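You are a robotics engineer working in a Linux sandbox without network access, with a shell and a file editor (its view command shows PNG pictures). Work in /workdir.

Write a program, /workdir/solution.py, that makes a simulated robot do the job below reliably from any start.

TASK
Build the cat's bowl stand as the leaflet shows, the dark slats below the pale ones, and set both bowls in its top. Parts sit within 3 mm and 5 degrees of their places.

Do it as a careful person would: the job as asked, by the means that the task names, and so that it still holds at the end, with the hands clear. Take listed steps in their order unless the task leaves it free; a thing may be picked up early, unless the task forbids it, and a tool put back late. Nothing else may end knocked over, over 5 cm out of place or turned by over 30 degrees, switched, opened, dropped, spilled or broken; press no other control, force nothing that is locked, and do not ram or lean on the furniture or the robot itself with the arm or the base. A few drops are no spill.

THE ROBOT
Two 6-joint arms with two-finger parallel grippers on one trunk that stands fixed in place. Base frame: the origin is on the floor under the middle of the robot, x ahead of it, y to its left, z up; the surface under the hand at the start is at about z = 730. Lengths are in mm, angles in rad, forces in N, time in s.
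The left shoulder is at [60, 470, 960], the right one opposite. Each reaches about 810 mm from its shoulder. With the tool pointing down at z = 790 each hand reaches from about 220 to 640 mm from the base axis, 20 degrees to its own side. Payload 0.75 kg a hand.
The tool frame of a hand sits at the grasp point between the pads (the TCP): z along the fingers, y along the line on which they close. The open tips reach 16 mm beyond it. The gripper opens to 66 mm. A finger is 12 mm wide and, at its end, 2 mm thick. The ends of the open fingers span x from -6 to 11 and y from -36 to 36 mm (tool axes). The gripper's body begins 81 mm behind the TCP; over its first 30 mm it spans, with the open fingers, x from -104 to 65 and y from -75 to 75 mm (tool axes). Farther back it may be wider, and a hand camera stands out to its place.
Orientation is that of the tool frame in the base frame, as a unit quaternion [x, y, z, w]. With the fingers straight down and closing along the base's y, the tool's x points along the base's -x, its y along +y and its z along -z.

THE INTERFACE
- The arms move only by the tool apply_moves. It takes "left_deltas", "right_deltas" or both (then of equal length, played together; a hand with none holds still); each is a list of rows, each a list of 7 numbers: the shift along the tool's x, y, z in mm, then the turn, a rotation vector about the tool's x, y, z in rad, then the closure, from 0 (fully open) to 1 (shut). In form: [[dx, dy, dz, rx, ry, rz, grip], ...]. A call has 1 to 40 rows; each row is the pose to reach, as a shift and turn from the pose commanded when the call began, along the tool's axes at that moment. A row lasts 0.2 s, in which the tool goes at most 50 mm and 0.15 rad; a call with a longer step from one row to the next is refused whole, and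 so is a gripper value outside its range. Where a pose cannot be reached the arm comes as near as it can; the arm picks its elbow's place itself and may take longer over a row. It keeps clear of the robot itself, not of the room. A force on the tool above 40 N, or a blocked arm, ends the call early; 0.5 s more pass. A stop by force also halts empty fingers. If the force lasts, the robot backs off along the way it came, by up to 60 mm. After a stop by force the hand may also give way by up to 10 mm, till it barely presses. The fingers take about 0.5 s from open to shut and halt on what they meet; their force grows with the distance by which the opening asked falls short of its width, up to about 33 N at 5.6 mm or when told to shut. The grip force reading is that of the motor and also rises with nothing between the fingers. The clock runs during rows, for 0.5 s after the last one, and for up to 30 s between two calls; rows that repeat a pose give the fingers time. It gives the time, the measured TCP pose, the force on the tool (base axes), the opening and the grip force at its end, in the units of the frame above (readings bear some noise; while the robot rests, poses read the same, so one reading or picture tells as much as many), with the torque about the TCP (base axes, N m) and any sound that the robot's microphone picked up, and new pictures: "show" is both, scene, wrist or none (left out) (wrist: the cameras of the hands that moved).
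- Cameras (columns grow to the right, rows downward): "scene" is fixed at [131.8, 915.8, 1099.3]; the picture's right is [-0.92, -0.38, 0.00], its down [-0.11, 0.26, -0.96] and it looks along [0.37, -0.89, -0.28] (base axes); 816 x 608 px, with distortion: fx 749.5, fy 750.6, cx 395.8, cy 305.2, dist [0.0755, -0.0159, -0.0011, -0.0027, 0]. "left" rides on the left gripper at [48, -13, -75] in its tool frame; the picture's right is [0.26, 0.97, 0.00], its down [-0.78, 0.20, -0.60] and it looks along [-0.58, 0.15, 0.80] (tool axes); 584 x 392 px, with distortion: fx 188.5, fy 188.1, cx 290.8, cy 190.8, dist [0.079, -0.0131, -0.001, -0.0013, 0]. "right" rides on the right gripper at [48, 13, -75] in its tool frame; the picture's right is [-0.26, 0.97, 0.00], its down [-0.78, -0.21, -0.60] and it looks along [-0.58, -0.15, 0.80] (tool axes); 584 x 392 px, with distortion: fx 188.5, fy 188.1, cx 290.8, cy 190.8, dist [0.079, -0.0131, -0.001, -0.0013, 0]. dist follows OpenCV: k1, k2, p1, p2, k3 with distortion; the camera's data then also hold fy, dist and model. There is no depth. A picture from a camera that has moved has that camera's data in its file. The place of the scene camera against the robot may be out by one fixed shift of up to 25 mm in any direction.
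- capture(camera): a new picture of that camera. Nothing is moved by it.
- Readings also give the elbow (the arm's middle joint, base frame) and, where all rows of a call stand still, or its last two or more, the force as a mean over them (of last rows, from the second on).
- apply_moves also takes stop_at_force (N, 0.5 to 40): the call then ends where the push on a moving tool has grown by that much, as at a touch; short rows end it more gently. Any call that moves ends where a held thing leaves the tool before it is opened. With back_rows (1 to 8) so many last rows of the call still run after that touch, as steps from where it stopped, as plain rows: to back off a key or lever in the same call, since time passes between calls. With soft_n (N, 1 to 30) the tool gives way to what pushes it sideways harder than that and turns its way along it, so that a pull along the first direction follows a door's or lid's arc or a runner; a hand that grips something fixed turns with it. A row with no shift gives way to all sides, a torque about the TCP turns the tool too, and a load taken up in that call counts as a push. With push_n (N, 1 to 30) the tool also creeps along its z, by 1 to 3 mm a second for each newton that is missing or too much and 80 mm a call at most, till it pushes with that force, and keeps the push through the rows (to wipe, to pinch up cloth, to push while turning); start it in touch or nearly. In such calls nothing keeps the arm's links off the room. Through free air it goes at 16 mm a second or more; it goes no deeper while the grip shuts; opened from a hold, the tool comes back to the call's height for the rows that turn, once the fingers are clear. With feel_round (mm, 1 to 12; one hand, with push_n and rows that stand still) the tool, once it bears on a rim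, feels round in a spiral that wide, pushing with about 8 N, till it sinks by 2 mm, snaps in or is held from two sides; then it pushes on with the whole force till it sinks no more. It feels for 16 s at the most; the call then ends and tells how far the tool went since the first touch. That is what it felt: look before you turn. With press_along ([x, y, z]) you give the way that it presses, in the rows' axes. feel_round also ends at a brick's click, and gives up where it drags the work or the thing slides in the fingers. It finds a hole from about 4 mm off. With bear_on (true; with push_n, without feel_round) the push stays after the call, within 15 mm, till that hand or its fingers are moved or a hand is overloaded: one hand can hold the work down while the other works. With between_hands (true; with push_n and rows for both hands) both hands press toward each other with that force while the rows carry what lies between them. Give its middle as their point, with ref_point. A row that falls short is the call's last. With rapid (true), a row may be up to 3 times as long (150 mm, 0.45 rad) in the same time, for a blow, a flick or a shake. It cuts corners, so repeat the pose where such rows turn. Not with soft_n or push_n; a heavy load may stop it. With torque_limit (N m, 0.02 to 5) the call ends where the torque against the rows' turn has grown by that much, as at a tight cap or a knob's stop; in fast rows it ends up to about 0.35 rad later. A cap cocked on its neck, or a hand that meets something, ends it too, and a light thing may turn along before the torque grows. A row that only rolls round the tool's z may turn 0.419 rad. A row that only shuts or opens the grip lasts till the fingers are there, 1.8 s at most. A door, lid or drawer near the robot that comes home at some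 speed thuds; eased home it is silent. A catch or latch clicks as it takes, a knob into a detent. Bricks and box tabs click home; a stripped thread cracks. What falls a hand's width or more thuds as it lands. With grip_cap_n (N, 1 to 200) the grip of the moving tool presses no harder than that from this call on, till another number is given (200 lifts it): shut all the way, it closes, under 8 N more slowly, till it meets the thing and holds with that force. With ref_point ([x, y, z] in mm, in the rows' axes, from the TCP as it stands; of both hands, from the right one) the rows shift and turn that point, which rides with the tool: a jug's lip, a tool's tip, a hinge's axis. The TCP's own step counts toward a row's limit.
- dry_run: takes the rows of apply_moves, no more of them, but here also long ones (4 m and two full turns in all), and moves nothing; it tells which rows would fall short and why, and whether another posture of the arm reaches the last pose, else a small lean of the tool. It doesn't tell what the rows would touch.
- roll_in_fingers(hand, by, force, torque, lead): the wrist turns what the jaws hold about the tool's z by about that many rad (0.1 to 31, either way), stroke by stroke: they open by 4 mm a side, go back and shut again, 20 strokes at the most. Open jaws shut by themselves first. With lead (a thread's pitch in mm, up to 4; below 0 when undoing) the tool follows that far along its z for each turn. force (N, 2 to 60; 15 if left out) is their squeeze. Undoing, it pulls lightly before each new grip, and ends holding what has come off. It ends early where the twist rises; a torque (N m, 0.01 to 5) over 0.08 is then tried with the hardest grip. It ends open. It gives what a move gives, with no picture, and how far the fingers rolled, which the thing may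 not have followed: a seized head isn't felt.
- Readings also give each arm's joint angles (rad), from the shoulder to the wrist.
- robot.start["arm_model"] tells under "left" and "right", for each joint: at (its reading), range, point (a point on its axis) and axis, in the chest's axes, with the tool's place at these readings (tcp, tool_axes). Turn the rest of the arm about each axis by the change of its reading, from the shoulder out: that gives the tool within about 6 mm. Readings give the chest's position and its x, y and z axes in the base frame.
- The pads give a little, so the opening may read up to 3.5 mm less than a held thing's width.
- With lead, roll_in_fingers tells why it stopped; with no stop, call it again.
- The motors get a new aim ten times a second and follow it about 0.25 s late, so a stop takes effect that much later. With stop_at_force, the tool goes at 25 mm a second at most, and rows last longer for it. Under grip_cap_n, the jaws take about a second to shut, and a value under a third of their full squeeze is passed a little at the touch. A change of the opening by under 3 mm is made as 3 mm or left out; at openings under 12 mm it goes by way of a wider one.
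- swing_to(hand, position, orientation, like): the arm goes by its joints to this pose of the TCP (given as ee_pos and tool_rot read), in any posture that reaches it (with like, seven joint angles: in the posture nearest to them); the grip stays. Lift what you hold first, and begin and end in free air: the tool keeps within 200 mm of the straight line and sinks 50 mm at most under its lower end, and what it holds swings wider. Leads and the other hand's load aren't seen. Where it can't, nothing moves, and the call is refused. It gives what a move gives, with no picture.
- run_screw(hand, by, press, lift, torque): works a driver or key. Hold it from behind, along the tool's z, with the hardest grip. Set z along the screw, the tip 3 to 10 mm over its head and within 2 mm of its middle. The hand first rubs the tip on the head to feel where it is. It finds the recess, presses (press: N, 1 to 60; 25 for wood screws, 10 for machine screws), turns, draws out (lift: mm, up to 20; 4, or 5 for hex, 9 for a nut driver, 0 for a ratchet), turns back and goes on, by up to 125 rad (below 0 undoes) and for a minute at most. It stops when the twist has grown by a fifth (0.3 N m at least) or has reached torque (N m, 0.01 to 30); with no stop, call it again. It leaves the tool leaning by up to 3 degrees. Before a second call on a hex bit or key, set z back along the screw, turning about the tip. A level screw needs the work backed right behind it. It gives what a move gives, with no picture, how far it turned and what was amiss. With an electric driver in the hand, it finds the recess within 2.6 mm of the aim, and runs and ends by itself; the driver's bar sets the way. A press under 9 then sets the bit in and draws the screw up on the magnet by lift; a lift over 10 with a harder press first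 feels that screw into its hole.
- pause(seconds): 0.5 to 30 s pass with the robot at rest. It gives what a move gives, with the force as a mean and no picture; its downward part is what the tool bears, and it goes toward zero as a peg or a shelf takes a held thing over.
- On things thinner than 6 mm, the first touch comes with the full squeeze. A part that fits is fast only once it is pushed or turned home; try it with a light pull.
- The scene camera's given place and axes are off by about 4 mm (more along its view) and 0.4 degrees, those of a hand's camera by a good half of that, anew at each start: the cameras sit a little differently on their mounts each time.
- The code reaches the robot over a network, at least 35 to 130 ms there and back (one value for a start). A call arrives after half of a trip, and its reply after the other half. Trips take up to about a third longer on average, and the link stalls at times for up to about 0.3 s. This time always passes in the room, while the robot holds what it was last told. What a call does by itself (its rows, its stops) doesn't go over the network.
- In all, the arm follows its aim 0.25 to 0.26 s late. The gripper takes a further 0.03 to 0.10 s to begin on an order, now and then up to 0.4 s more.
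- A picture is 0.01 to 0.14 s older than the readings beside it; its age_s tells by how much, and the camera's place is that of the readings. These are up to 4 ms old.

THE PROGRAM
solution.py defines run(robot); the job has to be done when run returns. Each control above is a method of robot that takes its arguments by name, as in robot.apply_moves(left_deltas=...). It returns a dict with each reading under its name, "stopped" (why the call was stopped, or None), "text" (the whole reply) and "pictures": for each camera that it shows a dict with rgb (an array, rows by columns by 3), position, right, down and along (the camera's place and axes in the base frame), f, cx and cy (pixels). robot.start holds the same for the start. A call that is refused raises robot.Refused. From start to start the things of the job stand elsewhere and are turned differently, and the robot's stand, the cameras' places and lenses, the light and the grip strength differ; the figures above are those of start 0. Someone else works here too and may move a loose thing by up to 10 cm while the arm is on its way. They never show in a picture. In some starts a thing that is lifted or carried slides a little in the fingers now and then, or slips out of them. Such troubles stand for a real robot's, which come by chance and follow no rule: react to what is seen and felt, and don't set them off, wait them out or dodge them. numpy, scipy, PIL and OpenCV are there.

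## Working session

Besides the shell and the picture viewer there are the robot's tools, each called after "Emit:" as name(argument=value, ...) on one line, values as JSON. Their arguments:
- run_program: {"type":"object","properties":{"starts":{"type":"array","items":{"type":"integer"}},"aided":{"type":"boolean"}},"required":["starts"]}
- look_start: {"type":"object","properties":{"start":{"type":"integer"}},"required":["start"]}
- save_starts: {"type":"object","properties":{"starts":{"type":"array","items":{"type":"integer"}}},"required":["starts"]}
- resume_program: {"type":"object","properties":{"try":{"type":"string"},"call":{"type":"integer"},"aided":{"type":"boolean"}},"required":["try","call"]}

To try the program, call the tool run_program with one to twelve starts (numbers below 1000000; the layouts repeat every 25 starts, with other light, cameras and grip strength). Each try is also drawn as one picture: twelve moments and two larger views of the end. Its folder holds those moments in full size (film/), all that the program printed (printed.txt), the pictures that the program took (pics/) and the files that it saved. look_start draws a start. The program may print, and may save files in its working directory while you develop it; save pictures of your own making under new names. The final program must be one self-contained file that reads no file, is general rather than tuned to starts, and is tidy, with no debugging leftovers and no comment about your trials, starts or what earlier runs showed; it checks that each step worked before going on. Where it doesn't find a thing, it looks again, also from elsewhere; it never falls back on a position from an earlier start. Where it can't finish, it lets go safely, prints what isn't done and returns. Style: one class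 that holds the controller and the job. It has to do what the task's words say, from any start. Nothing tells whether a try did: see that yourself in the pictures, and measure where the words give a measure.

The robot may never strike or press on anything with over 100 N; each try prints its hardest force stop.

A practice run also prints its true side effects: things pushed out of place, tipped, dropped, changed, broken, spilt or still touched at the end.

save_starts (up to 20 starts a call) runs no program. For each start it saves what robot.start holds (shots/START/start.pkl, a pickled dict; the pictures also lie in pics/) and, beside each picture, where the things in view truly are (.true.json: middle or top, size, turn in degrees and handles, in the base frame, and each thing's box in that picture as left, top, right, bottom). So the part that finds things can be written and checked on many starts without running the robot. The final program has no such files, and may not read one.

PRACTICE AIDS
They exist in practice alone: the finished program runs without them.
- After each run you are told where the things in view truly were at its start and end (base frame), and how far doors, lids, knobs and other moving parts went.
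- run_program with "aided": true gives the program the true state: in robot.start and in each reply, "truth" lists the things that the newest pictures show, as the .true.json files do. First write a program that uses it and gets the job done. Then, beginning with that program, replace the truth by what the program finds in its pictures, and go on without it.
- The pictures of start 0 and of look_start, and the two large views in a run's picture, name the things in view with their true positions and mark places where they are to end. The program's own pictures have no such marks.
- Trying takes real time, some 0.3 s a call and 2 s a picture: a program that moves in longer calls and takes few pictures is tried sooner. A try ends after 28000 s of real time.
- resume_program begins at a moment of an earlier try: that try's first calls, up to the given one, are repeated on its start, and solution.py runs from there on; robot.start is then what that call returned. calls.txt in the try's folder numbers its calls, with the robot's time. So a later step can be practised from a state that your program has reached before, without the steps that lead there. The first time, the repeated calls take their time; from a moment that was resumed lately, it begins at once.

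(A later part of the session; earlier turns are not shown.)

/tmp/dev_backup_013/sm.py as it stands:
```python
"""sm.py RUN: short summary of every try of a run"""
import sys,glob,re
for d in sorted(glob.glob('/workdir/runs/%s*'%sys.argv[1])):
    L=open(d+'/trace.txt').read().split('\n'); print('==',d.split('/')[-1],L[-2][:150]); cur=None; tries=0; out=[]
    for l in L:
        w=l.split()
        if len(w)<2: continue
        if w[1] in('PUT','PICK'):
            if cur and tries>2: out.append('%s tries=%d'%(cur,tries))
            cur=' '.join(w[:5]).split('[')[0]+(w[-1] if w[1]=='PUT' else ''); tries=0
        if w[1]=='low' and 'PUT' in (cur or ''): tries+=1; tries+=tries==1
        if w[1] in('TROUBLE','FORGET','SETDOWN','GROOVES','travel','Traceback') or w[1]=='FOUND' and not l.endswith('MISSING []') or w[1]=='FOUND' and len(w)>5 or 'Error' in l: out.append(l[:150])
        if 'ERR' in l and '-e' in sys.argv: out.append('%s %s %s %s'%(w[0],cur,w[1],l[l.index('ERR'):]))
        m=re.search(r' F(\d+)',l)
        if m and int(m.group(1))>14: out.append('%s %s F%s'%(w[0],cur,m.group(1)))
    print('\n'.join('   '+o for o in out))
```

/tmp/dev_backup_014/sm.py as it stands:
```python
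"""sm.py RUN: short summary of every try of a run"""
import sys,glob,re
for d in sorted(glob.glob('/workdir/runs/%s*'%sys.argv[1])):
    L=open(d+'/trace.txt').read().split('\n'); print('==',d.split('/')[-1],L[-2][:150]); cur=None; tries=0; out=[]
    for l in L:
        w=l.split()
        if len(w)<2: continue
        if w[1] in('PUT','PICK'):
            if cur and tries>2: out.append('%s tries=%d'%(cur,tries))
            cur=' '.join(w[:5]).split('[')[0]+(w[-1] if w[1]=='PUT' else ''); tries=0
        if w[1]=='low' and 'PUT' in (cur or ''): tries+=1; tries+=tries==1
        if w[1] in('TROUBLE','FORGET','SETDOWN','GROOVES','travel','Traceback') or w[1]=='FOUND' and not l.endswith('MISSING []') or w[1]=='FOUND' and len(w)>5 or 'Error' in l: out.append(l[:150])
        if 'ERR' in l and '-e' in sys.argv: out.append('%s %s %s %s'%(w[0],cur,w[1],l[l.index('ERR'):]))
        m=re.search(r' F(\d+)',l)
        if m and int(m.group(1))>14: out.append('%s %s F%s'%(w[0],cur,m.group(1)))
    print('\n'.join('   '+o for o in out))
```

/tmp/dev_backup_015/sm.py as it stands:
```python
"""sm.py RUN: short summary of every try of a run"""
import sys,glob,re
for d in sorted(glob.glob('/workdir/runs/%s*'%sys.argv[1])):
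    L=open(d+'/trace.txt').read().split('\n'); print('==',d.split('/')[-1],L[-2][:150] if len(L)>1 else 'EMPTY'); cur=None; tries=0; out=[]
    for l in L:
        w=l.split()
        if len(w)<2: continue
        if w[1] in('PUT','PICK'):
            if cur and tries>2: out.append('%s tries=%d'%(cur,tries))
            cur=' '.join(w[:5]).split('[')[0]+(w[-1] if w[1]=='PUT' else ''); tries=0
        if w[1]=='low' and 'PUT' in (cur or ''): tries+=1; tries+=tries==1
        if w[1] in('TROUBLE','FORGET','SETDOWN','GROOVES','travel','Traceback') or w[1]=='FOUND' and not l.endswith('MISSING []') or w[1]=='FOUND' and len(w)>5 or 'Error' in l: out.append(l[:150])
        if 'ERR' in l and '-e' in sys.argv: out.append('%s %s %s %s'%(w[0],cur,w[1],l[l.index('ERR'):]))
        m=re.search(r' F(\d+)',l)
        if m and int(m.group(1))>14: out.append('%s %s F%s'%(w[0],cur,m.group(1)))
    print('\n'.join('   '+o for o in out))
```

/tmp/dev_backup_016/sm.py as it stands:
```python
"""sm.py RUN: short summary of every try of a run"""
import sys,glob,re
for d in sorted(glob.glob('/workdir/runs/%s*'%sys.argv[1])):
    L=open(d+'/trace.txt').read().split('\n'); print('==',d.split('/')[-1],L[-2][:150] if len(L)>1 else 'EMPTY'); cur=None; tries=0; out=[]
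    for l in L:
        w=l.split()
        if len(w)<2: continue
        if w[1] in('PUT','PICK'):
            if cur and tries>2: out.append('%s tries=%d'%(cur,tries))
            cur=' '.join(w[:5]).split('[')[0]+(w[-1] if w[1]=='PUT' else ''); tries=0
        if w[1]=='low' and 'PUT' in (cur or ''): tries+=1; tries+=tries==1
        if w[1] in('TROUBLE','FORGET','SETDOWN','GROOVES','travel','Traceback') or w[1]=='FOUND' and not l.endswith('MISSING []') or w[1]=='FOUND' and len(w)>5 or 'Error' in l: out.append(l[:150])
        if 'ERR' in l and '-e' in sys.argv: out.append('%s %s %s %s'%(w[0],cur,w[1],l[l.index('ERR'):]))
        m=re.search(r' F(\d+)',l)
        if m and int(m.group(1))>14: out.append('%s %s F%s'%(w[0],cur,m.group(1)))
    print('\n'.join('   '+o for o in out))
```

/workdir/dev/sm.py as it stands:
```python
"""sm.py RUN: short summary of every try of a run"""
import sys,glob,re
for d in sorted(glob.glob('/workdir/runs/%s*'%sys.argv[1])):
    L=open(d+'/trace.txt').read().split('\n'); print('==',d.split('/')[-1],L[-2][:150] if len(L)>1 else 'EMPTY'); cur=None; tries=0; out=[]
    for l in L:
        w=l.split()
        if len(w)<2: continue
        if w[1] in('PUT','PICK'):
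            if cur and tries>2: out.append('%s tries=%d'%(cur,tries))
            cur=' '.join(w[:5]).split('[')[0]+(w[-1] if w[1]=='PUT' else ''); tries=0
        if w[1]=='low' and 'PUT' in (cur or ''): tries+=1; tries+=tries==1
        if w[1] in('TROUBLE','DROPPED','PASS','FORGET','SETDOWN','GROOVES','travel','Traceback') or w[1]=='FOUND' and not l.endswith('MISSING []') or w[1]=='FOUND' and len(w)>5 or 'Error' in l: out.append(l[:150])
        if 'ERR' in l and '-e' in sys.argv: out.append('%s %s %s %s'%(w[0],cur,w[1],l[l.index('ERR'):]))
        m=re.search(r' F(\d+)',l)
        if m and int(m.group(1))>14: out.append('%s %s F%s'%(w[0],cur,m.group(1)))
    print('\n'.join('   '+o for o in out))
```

Emit:
run_program(starts=[50,51,53,55,60,64,67,68], aided=true)

```text
start 50: the program ran to its end; ended at 1592 s after 889 calls; force stops 0; side effects: none; picture: runs/017_start50/film.png
truly, at the start (base frame, mm): grooved leg middle [363.0, 1.0, 789.0], turned 160.0 degrees; grooved leg middle [451.0, 146.0, 756.0], turned -173.0 degrees; grooved leg middle [355.0, 85.0, 789.0], turned -116.0 degrees; grooved leg middle [448.0, -105.0, 756.0], turned 70.0 degrees; dark side slat middle [515.0, -140.0, 758.0], turned 0.0 degrees; dark side slat middle [515.0, -206.0, 758.0], turned 0.0 degrees; pale side slat middle [515.0, -172.0, 758.0], turned 0.0 degrees; pale side slat middle [515.0, -240.0, 758.0], turned 0.0 degrees; end panel middle [435.0, 480.0, 774.0], turned 0.0 degrees; end panel middle [575.0, 480.0, 774.0], turned 0.0 degrees; stand top middle [520.0, 360.0, 768.0], turned 0.0 degrees; cat bowl middle [418.0, -364.0, 763.0], turned -62.0 degrees; cat bowl middle [590.0, -323.0, 763.0], turned -90.0 degrees; stand plinth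 middle [560.0, 62.0, 753.0], turned -90.0 degrees; bowl stand job board middle [595.0, 62.0, 745.0], turned -90.0 degrees
truly, at the end (base frame, mm): grooved leg middle [501.0, -78.0, 797.0], turned 0.0 degrees; grooved leg middle [621.0, 202.0, 797.0], turned 180.0 degrees; grooved leg middle [501.0, 202.0, 797.0], turned -90.0 degrees; grooved leg middle [621.0, -78.0, 797.0], turned -180.0 degrees; dark side slat middle [500.0, 62.0, 781.0], turned 90.0 degrees; pale side slat middle [501.0, 62.0, 812.0], turned 90.0 degrees; end panel middle [561.0, -77.0, 797.0], turned -180.0 degrees; stand top middle [561.0, 62.0, 837.0], turned 90.0 degrees; cat bowl middle [560.0, -4.0, 828.0], turned -152.0 degrees; cat bowl middle [561.0, 131.0, 828.0], turned -60.0 degrees; scrap tray middle [612.0, -450.0, 741.0], turned -90.0 degrees; clogged filter middle [695.0, -450.0, 747.0], turned -90.0 degrees
The stand is built and both bowls are in it.

start 51: the program ran to its end; ended at 1492 s after 801 calls; force stops 0; side effects: none; picture: runs/017_start51/film.png
truly, at the start (base frame, mm): grooved leg middle [468.0, -42.0, 774.0], turned -62.0 degrees; grooved leg middle [366.0, -79.0, 789.0], turned 100.0 degrees; grooved leg middle [334.0, 20.0, 756.0], turned -113.0 degrees; grooved leg middle [359.0, -22.0, 789.0], turned 49.0 degrees; dark side slat middle [515.0, -138.0, 758.0], turned 0.0 degrees; dark side slat middle [515.0, -206.0, 758.0], turned 0.0 degrees; pale side slat middle [515.0, -172.0, 758.0], turned 0.0 degrees; pale side slat middle [515.0, -240.0, 758.0], turned 0.0 degrees; end panel middle [435.0, 480.0, 774.0], turned 0.0 degrees; end panel middle [575.0, 480.0, 774.0], turned 0.0 degrees; stand top middle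 [520.0, 360.0, 768.0], turned 0.0 degrees; cat bowl middle [407.0, -382.0, 763.0], turned -74.0 degrees; cat bowl middle [609.0, -319.0, 763.0], turned 89.0 degrees; stand plinth middle [560.0, 62.0, 753.0], turned -90.0 degrees; bowl stand job board middle [595.0, 62.0, 745.0], turned -90.0 degrees; bowl stand leaflet middle [766.0, 62.0, 875.0], turned -90.0 degrees
truly, at the end (base frame, mm): grooved leg middle [500.0, -79.0, 797.0], turned 0.0 degrees; grooved leg middle [620.0, -78.0, 797.0], turned -180.0 degrees; grooved leg middle [499.0, 202.0, 797.0], turned -90.0 degrees; dark side slat middle [500.0, 61.0, 781.0], turned 90.0 degrees; pale side slat middle [500.0, 62.0, 812.0], turned 90.0 degrees; end panel middle [561.0, -78.0, 797.0], turned 0.0 degrees; stand top middle [560.0, 61.0, 837.0], turned 90.0 degrees; cat bowl middle [559.0, 130.0, 828.0], turned -89.0 degrees; cat bowl middle [560.0, -4.0, 828.0], turned 75.0 degrees; scrap tray middle [612.0, -450.0, 741.0], turned -90.0 degrees
The stand is built and both bowls are in it.

start 53: the program ran to its end; ended at 1704 s after 759 calls; force stops 0; side effects: none; picture: runs/017_start53/film.png
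truly, at the start (base frame, mm): grooved leg middle [342.0, 157.0, 789.0], turned 169.0 degrees; grooved leg middle [389.0, 239.0, 789.0], turned -46.0 degrees; grooved leg middle [450.0, 212.0, 789.0], turned 5.0 degrees; grooved leg middle [553.0, -316.0, 789.0], turned 91.0 degrees; dark side slat middle [515.0, -138.0, 758.0], turned 0.0 degrees; dark side slat middle [515.0, -206.0, 758.0], turned 0.0 degrees; pale side slat middle [515.0, -172.0, 758.0], turned 0.0 degrees; pale side slat middle [366.0, -131.0, 758.0], turned 90.0 degrees; end panel middle [435.0, 480.0, 774.0], turned 0.0 degrees; end panel middle [575.0, 480.0, 774.0], turned 0.0 degrees; stand top middle [520.0, 360.0, 768.0], turned 0.0 degrees; cat bowl middle [428.0, -395.0, 762.0], turned 69.0 degrees; cat bowl middle [674.0, -305.0, 763.0], turned -124.0 degrees; stand plinth middle [560.0, 62.0, 753.0], turned -90.0 degrees; bowl stand job board middle [595.0, 62.0, 745.0], turned -90.0 degrees; bowl stand leaflet middle [766.0, 62.0, 875.0], turned -90.0 degrees
truly, at the end (base frame, mm): grooved leg middle [620.0, -78.0, 797.0], turned 90.0 degrees; grooved leg middle [500.0, 202.0, 797.0], turned -90.0 degrees; grooved leg middle [620.0, 202.0, 797.0], turned -180.0 degrees; grooved leg middle [500.0, -78.0, 797.0], turned 0.0 degrees; dark side slat middle [620.0, 63.0, 781.0], turned 90.0 degrees; dark side slat middle [382.0, 61.0, 756.0], turned 90.0 degrees; pale side slat middle [515.0, -172.0, 758.0], turned 0.0 degrees; pale side slat middle [365.0, -131.0, 758.0], turned 90.0 degrees; end panel middle [435.0, 480.0, 774.0], turned 0.0 degrees; end panel middle [575.0, 480.0, 774.0], turned 0.0 degrees; stand top middle [520.0, 360.0, 768.0], turned 0.0 degrees; cat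 bowl middle [428.0, -396.0, 762.0], turned 69.0 degrees; cat bowl middle [743.0, -254.0, 763.0], turned -123.0 degrees; scrap tray middle [612.0, -450.0, 741.0], turned -90.0 degrees
Stopped because no dark slat is found within reach
Not done: near dark slat, far pale slat, near pale slat, right end panel, left end panel, top, right bowl, left bowl

start 55: the program ran to its end; ended at 1601 s after 703 calls; force stops 0; side effects: none; picture: runs/017_start55/film.png
truly, at the start (base frame, mm): grooved leg middle [366.0, 251.0, 773.0], turned -2.0 degrees; grooved leg middle [311.0, 28.0, 789.0], turned -168.0 degrees; grooved leg middle [320.0, 234.0, 789.0], turned -1.0 degrees; grooved leg middle [395.0, -72.0, 789.0], turned 178.0 degrees; dark side slat middle [465.0, -138.0, 758.0], turned 0.0 degrees; dark side slat middle [465.0, -206.0, 758.0], turned 0.0 degrees; pale side slat middle [465.0, -172.0, 758.0], turned 0.0 degrees; pale side slat middle [287.0, -176.0, 758.0], turned -88.0 degrees; end panel middle [385.0, 480.0, 774.0], turned 0.0 degrees; end panel middle [525.0, 480.0, 774.0], turned 0.0 degrees; stand top middle [470.0, 360.0, 768.0], turned 0.0 degrees; cat bowl middle [387.0, -359.0, 763.0], turned 91.0 degrees; cat bowl middle [540.0, -323.0, 763.0], turned -90.0 degrees; stand plinth middle [510.0, 62.0, 753.0], turned -90.0 degrees; bowl stand job board middle [545.0, 62.0, 745.0], turned -90.0 degrees
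truly, at the end (base frame, mm): grooved leg middle [570.0, -78.0, 797.0], turned 89.0 degrees; grooved leg middle [570.0, 202.0, 797.0], turned 179.0 degrees; grooved leg middle [450.0, 202.0, 797.0], turned -90.0 degrees; grooved leg middle [449.0, -78.0, 797.0], turned 0.0 degrees; dark side slat middle [461.0, -114.0, 752.0], turned -1.0 degrees; dark side slat middle [570.0, 61.0, 781.0], turned 90.0 degrees; pale side slat middle [465.0, -172.0, 758.0], turned 0.0 degrees; pale side slat middle [287.0, -176.0, 758.0], turned -88.0 degrees; end panel middle [385.0, 480.0, 774.0], turned 0.0 degrees; end panel middle [525.0, 480.0, 774.0], turned 0.0 degrees; stand top middle [470.0, 360.0, 768.0], turned 0.0 degrees; cat bowl middle [387.0, -359.0, 763.0], turned 91.0 degrees; cat bowl middle [540.0, -323.0, 763.0], turned -90.0 degrees; scrap tray middle [562.0, -450.0, 741.0], turned -90.0 degrees; clogged filter middle [645.0, -450.0, 747.0], turned -90.0 degrees; stand plinth middle [510.0, 62.0, 753.0], turned -90.0 degrees
Stopped because no dark slat is found within reach
Not done: near dark slat, far pale slat, near pale slat, right end panel, left end panel, top, right bowl, left bowl

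start 60: the program ran to its end; ended at 1602 s after 715 calls; force stops 0; side effects: none; picture: runs/017_start60/film.png
truly, at the start (base frame, mm): grooved leg middle [356.0, 247.0, 789.0], turned -112.0 degrees; grooved leg middle [447.0, 244.0, 789.0], turned 104.0 degrees; grooved leg middle [353.0, -97.0, 789.0], turned 128.0 degrees; grooved leg middle [483.0, 200.0, 779.0], turned 21.0 degrees; dark side slat middle [515.0, -138.0, 758.0], turned 0.0 degrees; dark side slat middle [515.0, -206.0, 758.0], turned 0.0 degrees; pale side slat middle [565.0, -174.0, 758.0], turned -177.0 degrees; pale side slat middle [515.0, -240.0, 758.0], turned 0.0 degrees; end panel middle [435.0, 480.0, 774.0], turned 0.0 degrees; end panel middle [575.0, 480.0, 774.0], turned 0.0 degrees; stand top middle [520.0, 360.0, 768.0], turned 0.0 degrees; cat bowl middle [440.0, -323.0, 763.0], turned -90.0 degrees; cat bowl middle [590.0, -323.0, 763.0], turned -90.0 degrees; stand plinth middle [560.0, 62.0, 753.0], turned -90.0 degrees; bowl stand job board middle [595.0, 62.0, 745.0], turned -90.0 degrees
truly, at the end (base frame, mm): grooved leg middle [501.0, 203.0, 797.0], turned -91.0 degrees; grooved leg middle [499.0, -77.0, 797.0], turned 0.0 degrees; grooved leg middle [621.0, 202.0, 797.0], turned 180.0 degrees; grooved leg middle [619.0, -78.0, 797.0], turned 89.0 degrees; dark side slat middle [620.0, 62.0, 781.0], turned 90.0 degrees; dark side slat middle [517.0, -218.0, 756.0], turned 0.0 degrees; pale side slat middle [565.0, -174.0, 758.0], turned -177.0 degrees; pale side slat middle [515.0, -239.0, 758.0], turned 0.0 degrees; end panel middle [435.0, 480.0, 774.0], turned 0.0 degrees; end panel middle [575.0, 480.0, 774.0], turned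 0.0 degrees; stand top middle [520.0, 360.0, 768.0], turned 0.0 degrees; cat bowl middle [440.0, -323.0, 763.0], turned -90.0 degrees; cat bowl middle [590.0, -323.0, 763.0], turned -90.0 degrees; scrap tray middle [612.0, -450.0, 741.0], turned -90.0 degrees; clogged filter middle [695.0, -450.0, 747.0], turned -90.0 degrees
Stopped because no dark slat is found within reach
Not done: near dark slat, far pale slat, near pale slat, right end panel, left end panel, top, right bowl, left bowl

start 64: the program ran to its end; ended at 1639 s after 869 calls; force stops 0; side effects: none; picture: runs/017_start64/film.png
truly, at the start (base frame, mm): grooved leg middle [246.0, 81.0, 789.0], turned -145.0 degrees; grooved leg middle [246.0, -51.0, 789.0], turned 68.0 degrees; grooved leg middle [284.0, 334.0, 789.0], turned -7.0 degrees; grooved leg middle [361.0, 117.0, 775.0], turned 180.0 degrees; dark side slat middle [415.0, -38.0, 758.0], turned 0.0 degrees; dark side slat middle [415.0, -106.0, 758.0], turned 0.0 degrees; pale side slat middle [415.0, -72.0, 758.0], turned 0.0 degrees; pale side slat middle [415.0, -140.0, 758.0], turned 0.0 degrees; end panel middle [335.0, 580.0, 774.0], turned 0.0 degrees; end panel middle [475.0, 580.0, 774.0], turned 0.0 degrees; stand top middle [420.0, 460.0, 768.0], turned 0.0 degrees; cat bowl middle [338.0, -304.0, 760.0], turned -146.0 degrees; cat bowl middle [490.0, -223.0, 763.0], turned -90.0 degrees; stand plinth middle [460.0, 162.0, 753.0], turned -90.0 degrees; bowl stand leaflet middle [666.0, 162.0, 875.0], turned -90.0 degrees; bowl stand job board middle [495.0, 162.0, 745.0], turned -90.0 degrees
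truly, at the end (base frame, mm): grooved leg middle [397.0, 24.0, 797.0], turned 89.0 degrees; grooved leg middle [521.0, 303.0, 797.0], turned 179.0 degrees; grooved leg middle [401.0, 304.0, 797.0], turned -91.0 degrees; grooved leg middle [517.0, 23.0, 797.0], turned 89.0 degrees; dark side slat middle [399.0, 164.0, 781.0], turned 89.0 degrees; pale side slat middle [399.0, 165.0, 812.0], turned 89.0 degrees; end panel middle [457.0, 23.0, 797.0], turned -1.0 degrees; stand top middle [459.0, 163.0, 837.0], turned 89.0 degrees; cat bowl middle [457.0, 95.0, 828.0], turned -31.0 degrees; cat bowl middle [459.0, 231.0, 828.0], turned 122.0 degrees; scrap tray middle [512.0, -350.0, 741.0], turned -90.0 degrees; stand plinth middle [459.0, 163.0, 753.0], turned -91.0 degrees; clogged filter middle [595.0, -350.0, 747.0], turned -90.0 degrees; bowl stand job board middle [495.0, 162.0, 745.0], turned -90.0 degrees; baffle nut middle [690.0, -350.0, 833.0], turned -90.0 degrees; trap bowl middle [690.0, -350.0, 828.0], turned -90.0 degrees
The stand is built and both bowls are in it.

start 67: the program ran to its end; ended at 1773 s after 958 calls; force stops 0; side effects: none; picture: runs/017_start67/film.png
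truly, at the start (base frame, mm): grooved leg middle [348.0, 176.0, 789.0], turned 41.0 degrees; grooved leg middle [472.0, 37.0, 777.0], turned -81.0 degrees; grooved leg middle [351.0, 83.0, 789.0], turned 41.0 degrees; grooved leg middle [465.0, -114.0, 756.0], turned 83.0 degrees; dark side slat middle [515.0, -139.0, 758.0], turned 0.0 degrees; dark side slat middle [515.0, -206.0, 758.0], turned 0.0 degrees; pale side slat middle [515.0, -172.0, 758.0], turned 0.0 degrees; pale side slat middle [515.0, -240.0, 758.0], turned 0.0 degrees; end panel middle [435.0, 480.0, 774.0], turned 0.0 degrees; end panel middle [575.0, 480.0, 774.0], turned 0.0 degrees; stand top middle [520.0, 360.0, 768.0], turned 0.0 degrees; cat bowl middle [430.0, -403.0, 760.0], turned -77.0 degrees; cat bowl middle [590.0, -323.0, 763.0], turned -90.0 degrees; stand plinth middle [560.0, 62.0, 753.0], turned -90.0 degrees; bowl stand job board middle [595.0, 62.0, 745.0], turned -90.0 degrees; bowl stand leaflet middle [766.0, 62.0, 875.0], turned -90.0 degrees
truly, at the end (base frame, mm): grooved leg middle [500.0, 202.0, 797.0], turned -90.0 degrees; grooved leg middle [618.0, -79.0, 797.0], turned 180.0 degrees; grooved leg middle [498.0, -78.0, 797.0], turned 0.0 degrees; grooved leg middle [620.0, 201.0, 797.0], turned -90.0 degrees; dark side slat middle [499.0, 62.0, 781.0], turned 90.0 degrees; pale side slat middle [499.0, 62.0, 812.0], turned 90.0 degrees; end panel middle [561.0, 202.0, 797.0], turned 180.0 degrees; stand top middle [559.0, 62.0, 837.0], turned 90.0 degrees; cat bowl middle [561.0, -4.0, 828.0], turned 108.0 degrees; cat bowl middle [559.0, 128.0, 828.0], turned -88.0 degrees; scrap tray middle [612.0, -450.0, 741.0], turned -90.0 degrees; clogged filter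 middle [695.0, -450.0, 747.0], turned -90.0 degrees
The stand is built and both bowls are in it.

start 68: the program ran to its end; ended at 1688 s after 899 calls; force stops 0; side effects: none; picture: runs/017_start68/film.png
truly, at the start (base frame, mm): grooved leg middle [364.0, 1.0, 789.0], turned -115.0 degrees; grooved leg middle [363.0, 158.0, 789.0], turned -149.0 degrees; grooved leg middle [352.0, 65.0, 789.0], turned 30.0 degrees; grooved leg middle [453.0, 19.0, 789.0], turned -89.0 degrees; dark side slat middle [515.0, -138.0, 758.0], turned 0.0 degrees; dark side slat middle [515.0, -206.0, 758.0], turned 0.0 degrees; pale side slat middle [536.0, -239.0, 758.0], turned 0.0 degrees; pale side slat middle [357.0, -270.0, 758.0], turned 87.0 degrees; end panel middle [435.0, 480.0, 774.0], turned 0.0 degrees; end panel middle [575.0, 480.0, 774.0], turned 0.0 degrees; stand top middle [520.0, 360.0, 768.0], turned 0.0 degrees; cat bowl middle [440.0, -323.0, 763.0], turned -90.0 degrees; cat bowl middle [590.0, -323.0, 763.0], turned -90.0 degrees; stand plinth middle [560.0, 62.0, 753.0], turned -90.0 degrees; bowl stand job board middle [595.0, 62.0, 745.0], turned -90.0 degrees
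truly, at the end (base frame, mm): grooved leg middle [620.0, -77.0, 797.0], turned 90.0 degrees; grooved leg middle [498.0, 202.0, 797.0], turned -90.0 degrees; grooved leg middle [619.0, 203.0, 797.0], turned -180.0 degrees; grooved leg middle [500.0, -78.0, 797.0], turned 0.0 degrees; dark side slat middle [499.0, 62.0, 781.0], turned 90.0 degrees; pale side slat middle [500.0, 62.0, 812.0], turned 90.0 degrees; end panel middle [558.0, 202.0, 797.0], turned -180.0 degrees; stand top middle [560.0, 62.0, 837.0], turned 90.0 degrees; cat bowl middle [560.0, 126.0, 828.0], turned -56.0 degrees; cat bowl middle [560.0, -2.0, 828.0], turned -102.0 degrees; scrap tray middle [612.0, -450.0, 741.0], turned -90.0 degrees
The stand is built and both bowls are in it.
```

```bash
cd /workdir/dev; python sm.py 017 | grep -v "injected drop" | cut -c1-130 | awk '{k=$0; sub(/^ *#[0-9]+ /,"",k); if (c[k]++<2 || $1=="==") print}'
```

```text
== 017_start50 real 1786 s cpu 226 undone []
   #176 TROUBLE the right hand was stopped: stopped in row 5 (right hand): the held thing left the tool; the commanded pose is now
   #177 FORGET dark slat [ 506. -198.  796.] 0.77
   #228 FOUND dark slat[505, -197, 757]:0.72 MISSING []
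   #259 PUT far dark slath-90/l40 tries=3
   #313 PUT near dark slath90/l25 tries=3
   #513 DROPPED end panel at [562. 480. 890.] opening 0.0
   #514 FORGET end panel [562. 490. 872.] 0.75
   #562 FOUND end panel[556, 490, 774]:0.84 MISSING []
   #600 DROPPED top at [530. 341. 908.] opening 0.0
   #601 FORGET top [522. 349. 900.] 0.89
   #653 FOUND top[513, 362, 768]:0.93 MISSING []
   #705 DROPPED bowl at [ 586. -239.  907.] opening 0.0
   #706 FORGET bowl [ 596. -178.  896.] 0.91
   #757 FOUND bowl[578, -285, 780]:0.87 MISSING []
   #767 PUT right bowl h104/l0 tries=5
== 017_start51 real 1649 s cpu 217 undone []
   #143 DROPPED leg at [356. -18. 912.] opening 0.0
   #144 FORGET leg [370. -41. 890.] 0.76
   #195 FOUND leg[369, -41, 788]:0.84 MISSING []
   #313 DROPPED dark slat at [ 429. -214.  906.] opening 0.0
   #314 FORGET dark slat [ 523. -230.  895.] 0.90
   #363 FOUND dark slat[523, -219, 761]:0.90 MISSING []
   #531 travel right [559. -97. 904.] MISS [0.3 -2.3 -8.5|-0.6 0.7 -0.1]
   #613 PUT right bowl h-11/l1 tries=5
   #671 DROPPED bowl at [ 468. -312.  931.] opening 0.0
   #672 FORGET bowl [ 468. -276.  918.] 0.91
   #725 FOUND bowl[440, -373, 780]:0.95 MISSING []
== 017_start53 real 1766 s cpu 431 undone ['near dark slat', 'far pale slat', 'near pale slat', 'right end panel', 'left end panel
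   #110 DROPPED leg at [ 555. -314.  848.] opening 14.9
   #111 SETDOWN leg
   #124   GROOVES turned
   #148   GROOVES turned
   #159 TROUBLE the near right leg does not sit right
   #219 FORGET bowl [ 682. -310.  781.] 0.27
   #281 FORGET bowl [287. 562. 805.] 0.60
   #281 FOUND  MISSING [('bowl', 1)]
   #292 DROPPED dark slat at [412. 152. 848.] opening 0.0
   #293 FORGET dark slat [423.  56. 838.] 0.87
   #343 FOUND  MISSING [('dark slat', 1), ('bowl', 1)]
   #394 TROUBLE no dark slat is found within reach
   #441 FOUND dark slat[662, 31, 743]:0.88 MISSING [('bowl', 1)]
   #441 FORGET dark slat [662.  31. 743.] 0.88
   #441 TROUBLE no dark slat is found within reach
   #485 FOUND dark slat[391, 56, 757]:0.73 MISSING [('bowl', 1)]
   #485 FORGET dark slat [391.  56. 757.] 0.73
   #531 FOUND  MISSING [('dark slat', 1), ('bowl', 1)]
   #621 FORGET bowl [288. 547. 820.] 0.52
   #621 FOUND dark slat[391, 56, 757]:0.76 MISSING [('bowl', 1)]
   #621 FORGET dark slat [391.  56. 757.] 0.76
   #713 FOUND dark slat[485, 76, 751]:0.59 MISSING [('bowl', 1)]
   #713 FORGET dark slat [485.  76. 751.] 0.59
   #739 travel right [ 557. -120.  942.] MISS [2.0 0.3 14.0|0.7 -1.3 -0.0]
== 017_start55 real 1654 s cpu 340 undone ['near dark slat', 'far pale slat', 'near pale slat', 'right end panel', 'left end panel
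   #49 FOUND 14 MISSING [('leg', 1)]
   #96 FOUND leg[375, 282, 773]:0.72 MISSING []
   #240 DROPPED dark slat at [ 397. -138.  897.] opening 0.0
   #241 FORGET dark slat [469. -88. 886.] 0.87
   #292 FORGET dark slat [470. -91. 737.] 0.53
   #292 FOUND  MISSING [('dark slat', 1)]
   #391 FOUND dark slat[285, -148, 714]:0.62 MISSING []
   #391 FORGET dark slat [ 285. -148.  714.] 0.62
   #431 FOUND dark slat[471, -82, 751]:0.78 MISSING []
   #431 FORGET dark slat [471. -82. 751.] 0.78
   #477 FOUND dark slat[488, 477, 762]:0.57 MISSING []
   #477 FORGET dark slat [488. 477. 762.] 0.57
   #523 FORGET dark slat [449.  62. 730.] 0.52
   #523 FOUND  MISSING [('dark slat', 1)]
   #567 FOUND dark slat[608, 99, 751]:0.75 MISSING []
   #567 FORGET dark slat [608.  99. 751.] 0.75
   #657 FOUND dark slat[437, 104, 752]:0.70 MISSING []
   #657 FORGET dark slat [437. 104. 752.] 0.70
   #703 FOUND dark slat[471, -82, 751]:0.75 MISSING []
   #703 FORGET dark slat [471. -82. 751.] 0.75
== 017_start60 real 1654 s cpu 360 undone ['near dark slat', 'far pale slat', 'near pale slat', 'right end panel', 'left end panel
   #134 DROPPED leg at [433. -42. 910.] opening 0.0
   #135 FORGET leg [437. -35. 894.] 0.74
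   #185 FOUND leg[455, -75, 758]:0.81 MISSING []
   #349 DROPPED dark slat at [ 440. -204.  874.] opening 0.0
   #350 FORGET dark slat [ 523. -193.  858.] 0.87
   #399 FOUND dark slat[521, -211, 763]:0.62 MISSING []
   #399 FORGET dark slat [ 521. -211.  763.] 0.62
   #445 FOUND dark slat[522, -209, 757]:0.76 MISSING []
   #445 FORGET dark slat [ 522. -209.  757.] 0.76
   #489 FOUND dark slat[523, -211, 758]:0.63 MISSING []
   #489 FORGET dark slat [ 523. -211.  758.] 0.63
   #533 FOUND dark slat[522, -208, 757]:0.74 MISSING []
   #533 FORGET dark slat [ 522. -208.  757.] 0.74
   #579 FOUND dark slat[516, -211, 765]:0.72 MISSING []
   #579 FORGET dark slat [ 516. -211.  765.] 0.72
   #623 FOUND dark slat[653, 91, 755]:0.86 MISSING []
   #623 FORGET dark slat [653.  91. 755.] 0.86
   #669 FOUND dark slat[523, -209, 757]:0.72 MISSING []
   #669 FORGET dark slat [ 523. -209.  757.] 0.72
   #715 FOUND dark slat[517, -211, 764]:0.69 MISSING []
   #715 FORGET dark slat [ 517. -211.  764.] 0.69
== 017_start64 real 1799 s cpu 251 undone []
   #47 FOUND 14 MISSING [('leg', 1)]
   #88 FOUND leg[358, 121, 776]:0.87 MISSING []
   #162 DROPPED leg at [273.  64. 912.] opening 0.0
   #163 FORGET leg [268.  68. 895.] 0.78
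   #213 FOUND leg[249, 131, 756]:0.76 MISSING []
   #253 TROUBLE the near right leg does not sit right
   #374 TROUBLE the left hand was stopped: stopped in row 5 (left hand): the held thing left the tool; the commanded pose is now t
   #375 FORGET pale slat [414. -69. 798.] 0.91
   #417 FOUND pale slat[413, -68, 758]:0.85 MISSING []
   #428 DROPPED pale slat at [373. -30. 902.] opening 0.0
   #429 FORGET pale slat [467. -50. 884.] 0.74
   #465 FOUND pale slat[442, -42, 756]:0.91 MISSING []
   #475 PASS pale slat to left [ 0. 50.  1.] h-90/l0 cost 2.9
   #652 DROPPED bowl at [ 340. -262.  833.] opening 0.0
   #653 FORGET bowl [ 341. -307.  818.] 0.84
   #702 FOUND bowl[340, -297, 780]:0.87 MISSING []
   #711 PUT right bowl h118/l0 tries=5
   #768 TROUBLE no bowl is found within reach
   #769 SETDOWN bowl
== 017_start67 real 1988 s cpu 299 undone []
   #94 FOUND leg[333, 175, 788]:0.71 MISSING []
   #170 DROPPED leg at [358.  85. 931.] opening 0.0
   #171 FORGET leg [342.  82. 917.] 0.73
   #221 FOUND leg[336, 81, 788]:0.79 MISSING []
   #229 TROUBLE the right hand was stopped: stopped in row 5 (right hand): the held thing left the tool; the commanded pose is now
   #230 FORGET leg [ 454. -113.  798.] 0.84
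   #283 FOUND leg[431, -105, 756]:0.80 MISSING []
   #446 PUT near dark slath89/l15 tries=3
   #567 DROPPED pale slat at [464. -93. 907.] opening 0.0
   #568 FORGET pale slat [529. -41. 887.] 0.62
   #619 FOUND pale slat[507, -97, 798]:0.71 MISSING []
   #717 DROPPED end panel at [435. 480. 898.] opening 0.0
   #718 FORGET end panel [426. 479. 880.] 0.80
   #770 FOUND end panel[430, 480, 774]:0.81 MISSING []
   #836 PUT right bowl h-14/l0 tries=5
== 017_start68 real 1791 s cpu 266 undone []
   #336 DROPPED end panel at [488. -29. 925.] opening 0.0
   #337 FORGET end panel [502. -24. 904.] 0.80
   #388 FOUND  MISSING [('end panel', 1)]
   #441 TROUBLE no end panel is found within reach
   #485 FOUND end panel[696, -97, 732]:0.69 MISSING []
   #485 FORGET end panel [696. -97. 732.] 0.69
   #485 TROUBLE no end panel is found within reach
   #531 FOUND end panel[712, -23, 788]:0.60 MISSING []
   #531 FORGET end panel [712. -23. 788.] 0.60
   #575 FOUND end panel[651, 24, 771]:0.67 MISSING []
   #575 FORGET end panel [651.  24. 771.] 0.67
   #601 travel right [ 600. -191.  906.] MISS [-1.2 -0.9 -9.5|-0.2 0.7 0.3]
   #621 FOUND end panel[423, -50, 762]:0.89 MISSING []
   #630 PASS end panel to left [ -0. -10.  20.] h-90/l0 cost 3.6
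   #677 DROPPED top at [559. 267. 931.] opening 0.0
   #678 FORGET top [570. 265. 923.] 0.90
   #730 FOUND top[547, 317, 770]:0.93 MISSING []
   #778 PUT right bowl h-14/l0 tries=5
```

```bash
cd /workdir/dev; for s in 50 51 64 67 68; do echo == $s; awk '/PUT (right|left) bowl/{p=1} /PICK/{p=0} p' ../runs/017_start$s/trace.txt | grep -v "watch\|GUESS" | awk '/PUT/{q=0;print;next} /look/{q=1;print last} {last=$0} q' | grep -v "shut\| look " | cut -c1-90; done
```

```text
== 50
#703 PUT right bowl [552.   6. 846.] h-29/l0
#767 PUT right bowl [552.   6. 846.] h104/l0
#777   down [-0.1 -1.0 0.4|-0.1 -0.1 0.2] F1 h 19.1..19.3
#785   OFF right [ 2.5 -0.6] truth [3. 0.] 0.85 h104/l1
#789   OFF right [ 3.  -1.2] truth [3. 0.] 0.80 h89/l40
#790   low [0.7 -0.1 0.8|0.0 -0.3 0.2] F2 
#791   down [2.0 -1.4 2.2|0.3 -0.1 -0.4] F-2 
#795   OFF right [ 2.2 -2.5] truth [1. 0.] 0.81 h89/l40
#799   OFF right [ 3.1 -2.5] truth [1. 0.] 0.87 h74/l40
#800   low [0.1 0.4 1.2|0.1 0.1 0.0] F2 
#801   down [1.5 -1.9 1.6|0.1 -0.0 -0.0] F-2 
#805   OFF right [-0.3  2.3] truth [-1.  2.] 0.91 h74/l40
#809   OFF right [-0.3  2.6] truth [-1.  2.] 0.88 h0/l40
#810   low [-0.2 0.9 0.3|0.1 -0.0 0.4] F2 
#811   down [-0.7 1.4 0.7|-0.0 0.0 -0.1] F-2 
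#843 PUT left bowl [553. 138. 846.] h26/l1
#852   down [-0.1 -0.1 0.7|-0.1 -0.1 0.0] F1 h 21.5..21.8
#860   OFF left [ 0.2 -1.7] truth [ 0. -1.] 0.86 h26/l2
#864   OFF left [ 0. -3.] truth [ 0. -1.] 0.91 h45/l20
#865   low [0.1 2.3 -1.8|0.4 0.3 0.3] F2 
#866   down [-0.5 -2.0 -0.8|0.1 -0.1 -0.5] F-1 
#870   OFF left [0. 3.] truth [0. 3.] 0.93 h44/l20
#874   OFF left [0.7 3.6] truth [0. 3.] 0.92 h-90/l34
#875   low [0.8 -0.2 -1.0|-0.0 -0.2 -0.0] F1 
#876   down [1.1 0.8 0.6|-0.2 0.4 0.3] F0 
#880   OFF left [-0.8 -3.9] truth [-1. -3.] 0.90 h-89/l34
#884   OFF left [-0.7 -4.1] truth [-1. -3.] 0.91 h45/l35
#885   low [0.3 -0.1 -0.2|-0.1 -0.3 -0.1] F2 
#886   down [-0.1 -1.4 0.3|0.2 0.0 -0.1] F-1 
real 1786 s cpu 226 undone []
== 51
#613 PUT right bowl [569. -23. 846.] h-11/l1
#622   down [0.3 -0.7 0.1|-0.1 -0.2 -0.1] F0 h 18.5..18.9
#630   OFF right [0.6 0.8] truth [1. 1.] 0.90 h-11/l1
#635   OFF left [1.5 3.1] truth [1. 1.] 0.93 h-75/l45
#636   low [1.3 0.0 1.9|-0.0 -0.1 -0.1] F2 
#637   down [2.4 0.6 1.7|-0.4 -0.4 0.1] F1 
#641   OFF left [-1.1 -2.4] truth [-1. -3.] 0.94 h-75/l46
#645   OFF left [-1.5 -2.6] truth [-1. -3.] 0.92 h0/l44
#646   low [-0.2 -0.1 1.3|0.0 -0.2 -0.1] F2 
#647   down [-0.5 -2.5 2.4|-0.3 -0.2 0.0] F-1 
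#651   OFF left [-1.2 -1.5] truth [-1. -2.] 0.92 h0/l45
#655   OFF left [-1.4 -1.7] truth [-1. -2.] 0.92 h-14/l40
#656   low [-0.2 0.2 0.3|-0.0 -0.2 0.2] F2 
#657   down [-0.7 -1.0 1.9|-0.2 -0.3 -0.1] F-2 
#755 PUT left bowl [570. 110. 845.] h-3/l1
#764   down [-0.6 0.5 -0.8|0.1 -0.1 0.0] F1 h 18.5..18.8
#772   OFF left [-0.5 -0.8] truth [-1. -1.] 0.94 h-3/l1
#776   OFF left [-0.6 -2.7] truth [-1. -1.] 0.95 h30/l30
#777   low [0.6 -0.6 1.1|0.2 -0.2 -0.1] F2 
#778   down [-1.3 -2.6 1.0|-0.3 -0.3 -0.1] F-1 
#782   OFF left [1.6 1.4] truth [1. 1.] 0.94 h30/l30
#786   OFF left [2.6 1. ] truth [1. 1.] 0.88 h-105/l29
#787   low [-1.2 -0.4 -1.0|-0.1 0.3 -0.1] F1 
#788   down [1.0 1.9 1.8|-0.3 -0.6 -0.1] F-2 
#792   OFF left [ 0.3 -1.9] truth [0. 0.] 0.90 h-104/l30
#796   OFF left [ 0.2 -2.2] truth [0. 0.] 0.93 h45/l20
#797   low [-0.1 0.2 0.6|-0.1 -0.0 0.1] F2 
#798   down [0.2 -2.4 3.2|-0.3 -0.1 -0.1] F-2 
real 1649 s cpu 217 undone []
== 64
#711 PUT right bowl [457. 102. 846.] h118/l0
#720   down [0.0 0.1 0.7|-0.1 -0.0 0.2] F1 h 21.8..22.0
#728   OFF right [0.7 1.8] truth [1.1  3.01] 0.91 h119/l0
#733   OFF left [0.9 2.4] truth [1.1  3.01] 0.93 h-120/l35
#734   low [0.7 0.6 1.3|-0.0 -0.1 0.1] F1 
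#735   down [0.3 0.5 0.9|-0.3 0.1 -0.0] F1 
#739   OFF left [-1.9 -2.6] truth [-0.81 -2.02] 0.90 h-119/l35
#744   OFF left [-2.1 -2.6] truth [-0.81 -2.02] 0.92 h45/l35
#745   low [0.1 -0.1 -0.0|0.1 -0.1 0.2] F1 
#746   down [-1.5 -0.9 -0.6|-0.0 0.1 0.1] F-2 
#750   OFF left [0.9 2.4] truth [1.12 2.01] 0.92 h44/l34
#754   OFF left [1.1 1.9] truth [1.12 2.01] 0.89 h-104/l35
#755   low [-0.6 -0.8 0.0|-0.3 -0.2 0.1] F2 
#756   down [0.9 1.0 0.3|-0.1 0.1 0.1] F1 
#820 PUT left bowl [457. 234. 846.] h16/l0
#830   down [0.6 0.8 0.1|-0.1 0.3 -0.0] F2 h 19.3..19.7
#838   OFF left [ 0.3 -1.5] truth [-0.13 -0.99] 0.88 h17/l-2
#842   OFF left [ 0.  -2.4] truth [-0.13 -0.99] 0.92 h89/l35
#843   low [0.9 0.4 -0.4|-0.1 0.1 -0.1] F2 
#844   down [-1.4 -1.6 -0.2|-0.2 0.0 -0.3] F-2 
#848   OFF left [-0.4  3. ] truth [-0.2   3.01] 0.92 h89/l34
#853   OFF left [0.9 5. ] truth [-0.2   3.01] 0.94 h-90/l35
#854   low [0.5 0.2 0.9|-0.1 -0.1 -0.2] F2 
#855   down [1.9 3.3 -0.3|-0.0 -0.0 0.1] F1 
#859   OFF left [ 1.2 -2.2] truth [ 0.88 -1.97] 0.90 h-89/l35
#864   OFF left [ 0.7 -3. ] truth [ 0.88 -1.97] 0.89 h90/l30
#865   low [0.0 0.5 -0.8|0.0 0.3 -0.0] F2 
#866   down [-0.5 -1.5 -0.7|-0.2 -0.2 -0.3] F-2 
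real 1799 s cpu 251 undone []
== 67
#836 PUT right bowl [545.  -5. 846.] h-14/l0
#846   down [-0.8 -0.6 -0.9|-0.1 0.2 0.0] F1 h 19.6..19.9
#854   OFF right [-1.3  0.3] truth [-2.  0.] 0.90 h-13/l0
#858   OFF right [-1.3  0.5] truth [-2.  0.] 0.95 h15/l45
#859   low [-0.4 0.2 0.7|0.3 0.1 0.0] F2 
#860   down [-1.2 1.3 2.4|0.3 -0.1 0.3] F2 
#864   OFF right [ 1.3 -0. ] truth [ 0. -1.] 0.95 h15/l44
#868   OFF right [1.7 1.2] truth [ 0. -1.] 0.90 h90/l34
#869   low [-0.0 -1.2 0.0|-0.0 -0.0 -0.0] F1 
#870   down [1.8 -1.3 -0.5|0.2 -0.1 -0.3] F-2 
#874   OFF right [-2.9 -1.6] truth [-3. -1.] 0.84 h89/l35
#878   OFF right [-2.8 -1.2] truth [-3. -1.] 0.93 h29/l44
#879   low [0.7 -0.6 -0.0|-0.1 -0.2 -0.2] F1 
#880   down [0.1 0.4 1.8|0.2 -0.3 0.6] F2 
#912 PUT left bowl [545. 127. 846.] h-4/l3
#921   down [0.7 0.2 0.8|0.1 0.1 0.1] F1 h 21.6..22.0
#929   OFF left [-0.8 -2.2] truth [ 0. -2.] 0.92 h-4/l2
#933   OFF left [ 0.1 -2.8] truth [ 0. -2.] 0.90 h29/l25
#934   low [0.9 -0.9 1.1|-0.0 -0.0 -0.2] F2 
#935   down [-0.7 -1.8 1.0|0.1 -0.4 -0.0] F-0 
#939   OFF left [1.2 2.7] truth [1. 2.] 0.94 h29/l25
#943   OFF left [1.7 2.6] truth [1. 2.] 0.89 h-90/l34
#944   low [0.8 -0.9 0.4|0.2 0.2 0.0] F1 
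#945   down [2.3 1.1 0.0|-0.1 -0.2 0.2] F1 
#949   OFF left [ 0.3 -2.1] truth [ 0. -1.] 0.87 h-89/l35
#953   OFF left [ 0.2 -1.3] truth [ 0. -1.] 0.94 h44/l25
#954   low [-0.7 0.9 -1.6|0.1 -0.0 -0.1] F2 
#955   down [0.2 -1.5 1.9|-0.0 0.0 -0.1] F-0 
real 1988 s cpu 299 undone []
== 68
#778 PUT right bowl [568.  -5. 846.] h-14/l0
#787   down [0.9 -0.2 -0.8|0.2 -0.2 0.1] F1 h 19.7..20.2
#795   OFF right [2.3 0.7] truth [3. 2.] 0.89 h-13/l1
#799   OFF right [2.4 0.2] truth [3. 2.] 0.89 h74/l30
#800   low [0.8 0.4 0.8|0.1 -0.2 -0.1] F2 
#801   down [1.6 -0.2 0.8|0.2 0.1 0.1] F-1 
#805   OFF right [2.  0.2] truth [3. 1.] 0.90 h75/l30
#809   OFF right [1.9 0.2] truth [3. 1.] 0.92 h75/l30
#810   low [1.2 0.2 1.3|0.3 -0.2 -0.0] F2 
#811   down [1.9 -0.5 0.1|-0.1 0.2 -0.2] F-1 
#815   OFF right [-0.4 -3.2] truth [1. 0.] 0.86 h75/l29
#819   OFF right [ 0.4 -2.5] truth [1. 0.] 0.95 h59/l45
#820   low [0.5 0.7 1.5|0.0 -0.5 -0.2] F1 
#821   down [4.3 -2.0 2.2|0.4 -0.2 -0.3] F2 
#853 PUT left bowl [569. 128. 846.] h-6/l1
#862   down [-1.0 -0.8 -1.7|-0.2 0.2 0.3] F0 h 17.8..18.3
#870   OFF left [-1.6  0.1] truth [-2.  1.] 0.93 h-5/l0
#874   OFF left [-1.5 -0.3] truth [-2.  1.] 0.95 h-15/l35
#875   low [0.3 0.0 1.6|-0.1 -0.1 -0.3] F2 
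#876   down [-1.4 -1.9 1.2|-0.1 0.0 0.0] F-0 
#880   OFF left [ 1.8 -0.9] truth [1. 1.] 0.95 h-14/l34
#884   OFF left [1.5 1.2] truth [1. 1.] 0.91 h90/l0
#885   low [-0.1 -0.2 0.2|-0.2 0.1 -0.1] F2 
#886   down [0.9 1.4 0.9|-0.0 -0.3 -0.1] F-0 
#890   OFF left [-0.3  1.1] truth [0. 2.] 0.83 h89/l0
#894   OFF left [1.6 1.5] truth [0. 2.] 0.89 h-74/l34
#895   low [-0.2 0.3 0.2|-0.2 -0.2 -0.0] F2 
#896   down [2.2 3.7 -2.2|0.1 0.4 0.1] F2 
real 1791 s cpu 266 undone []
```

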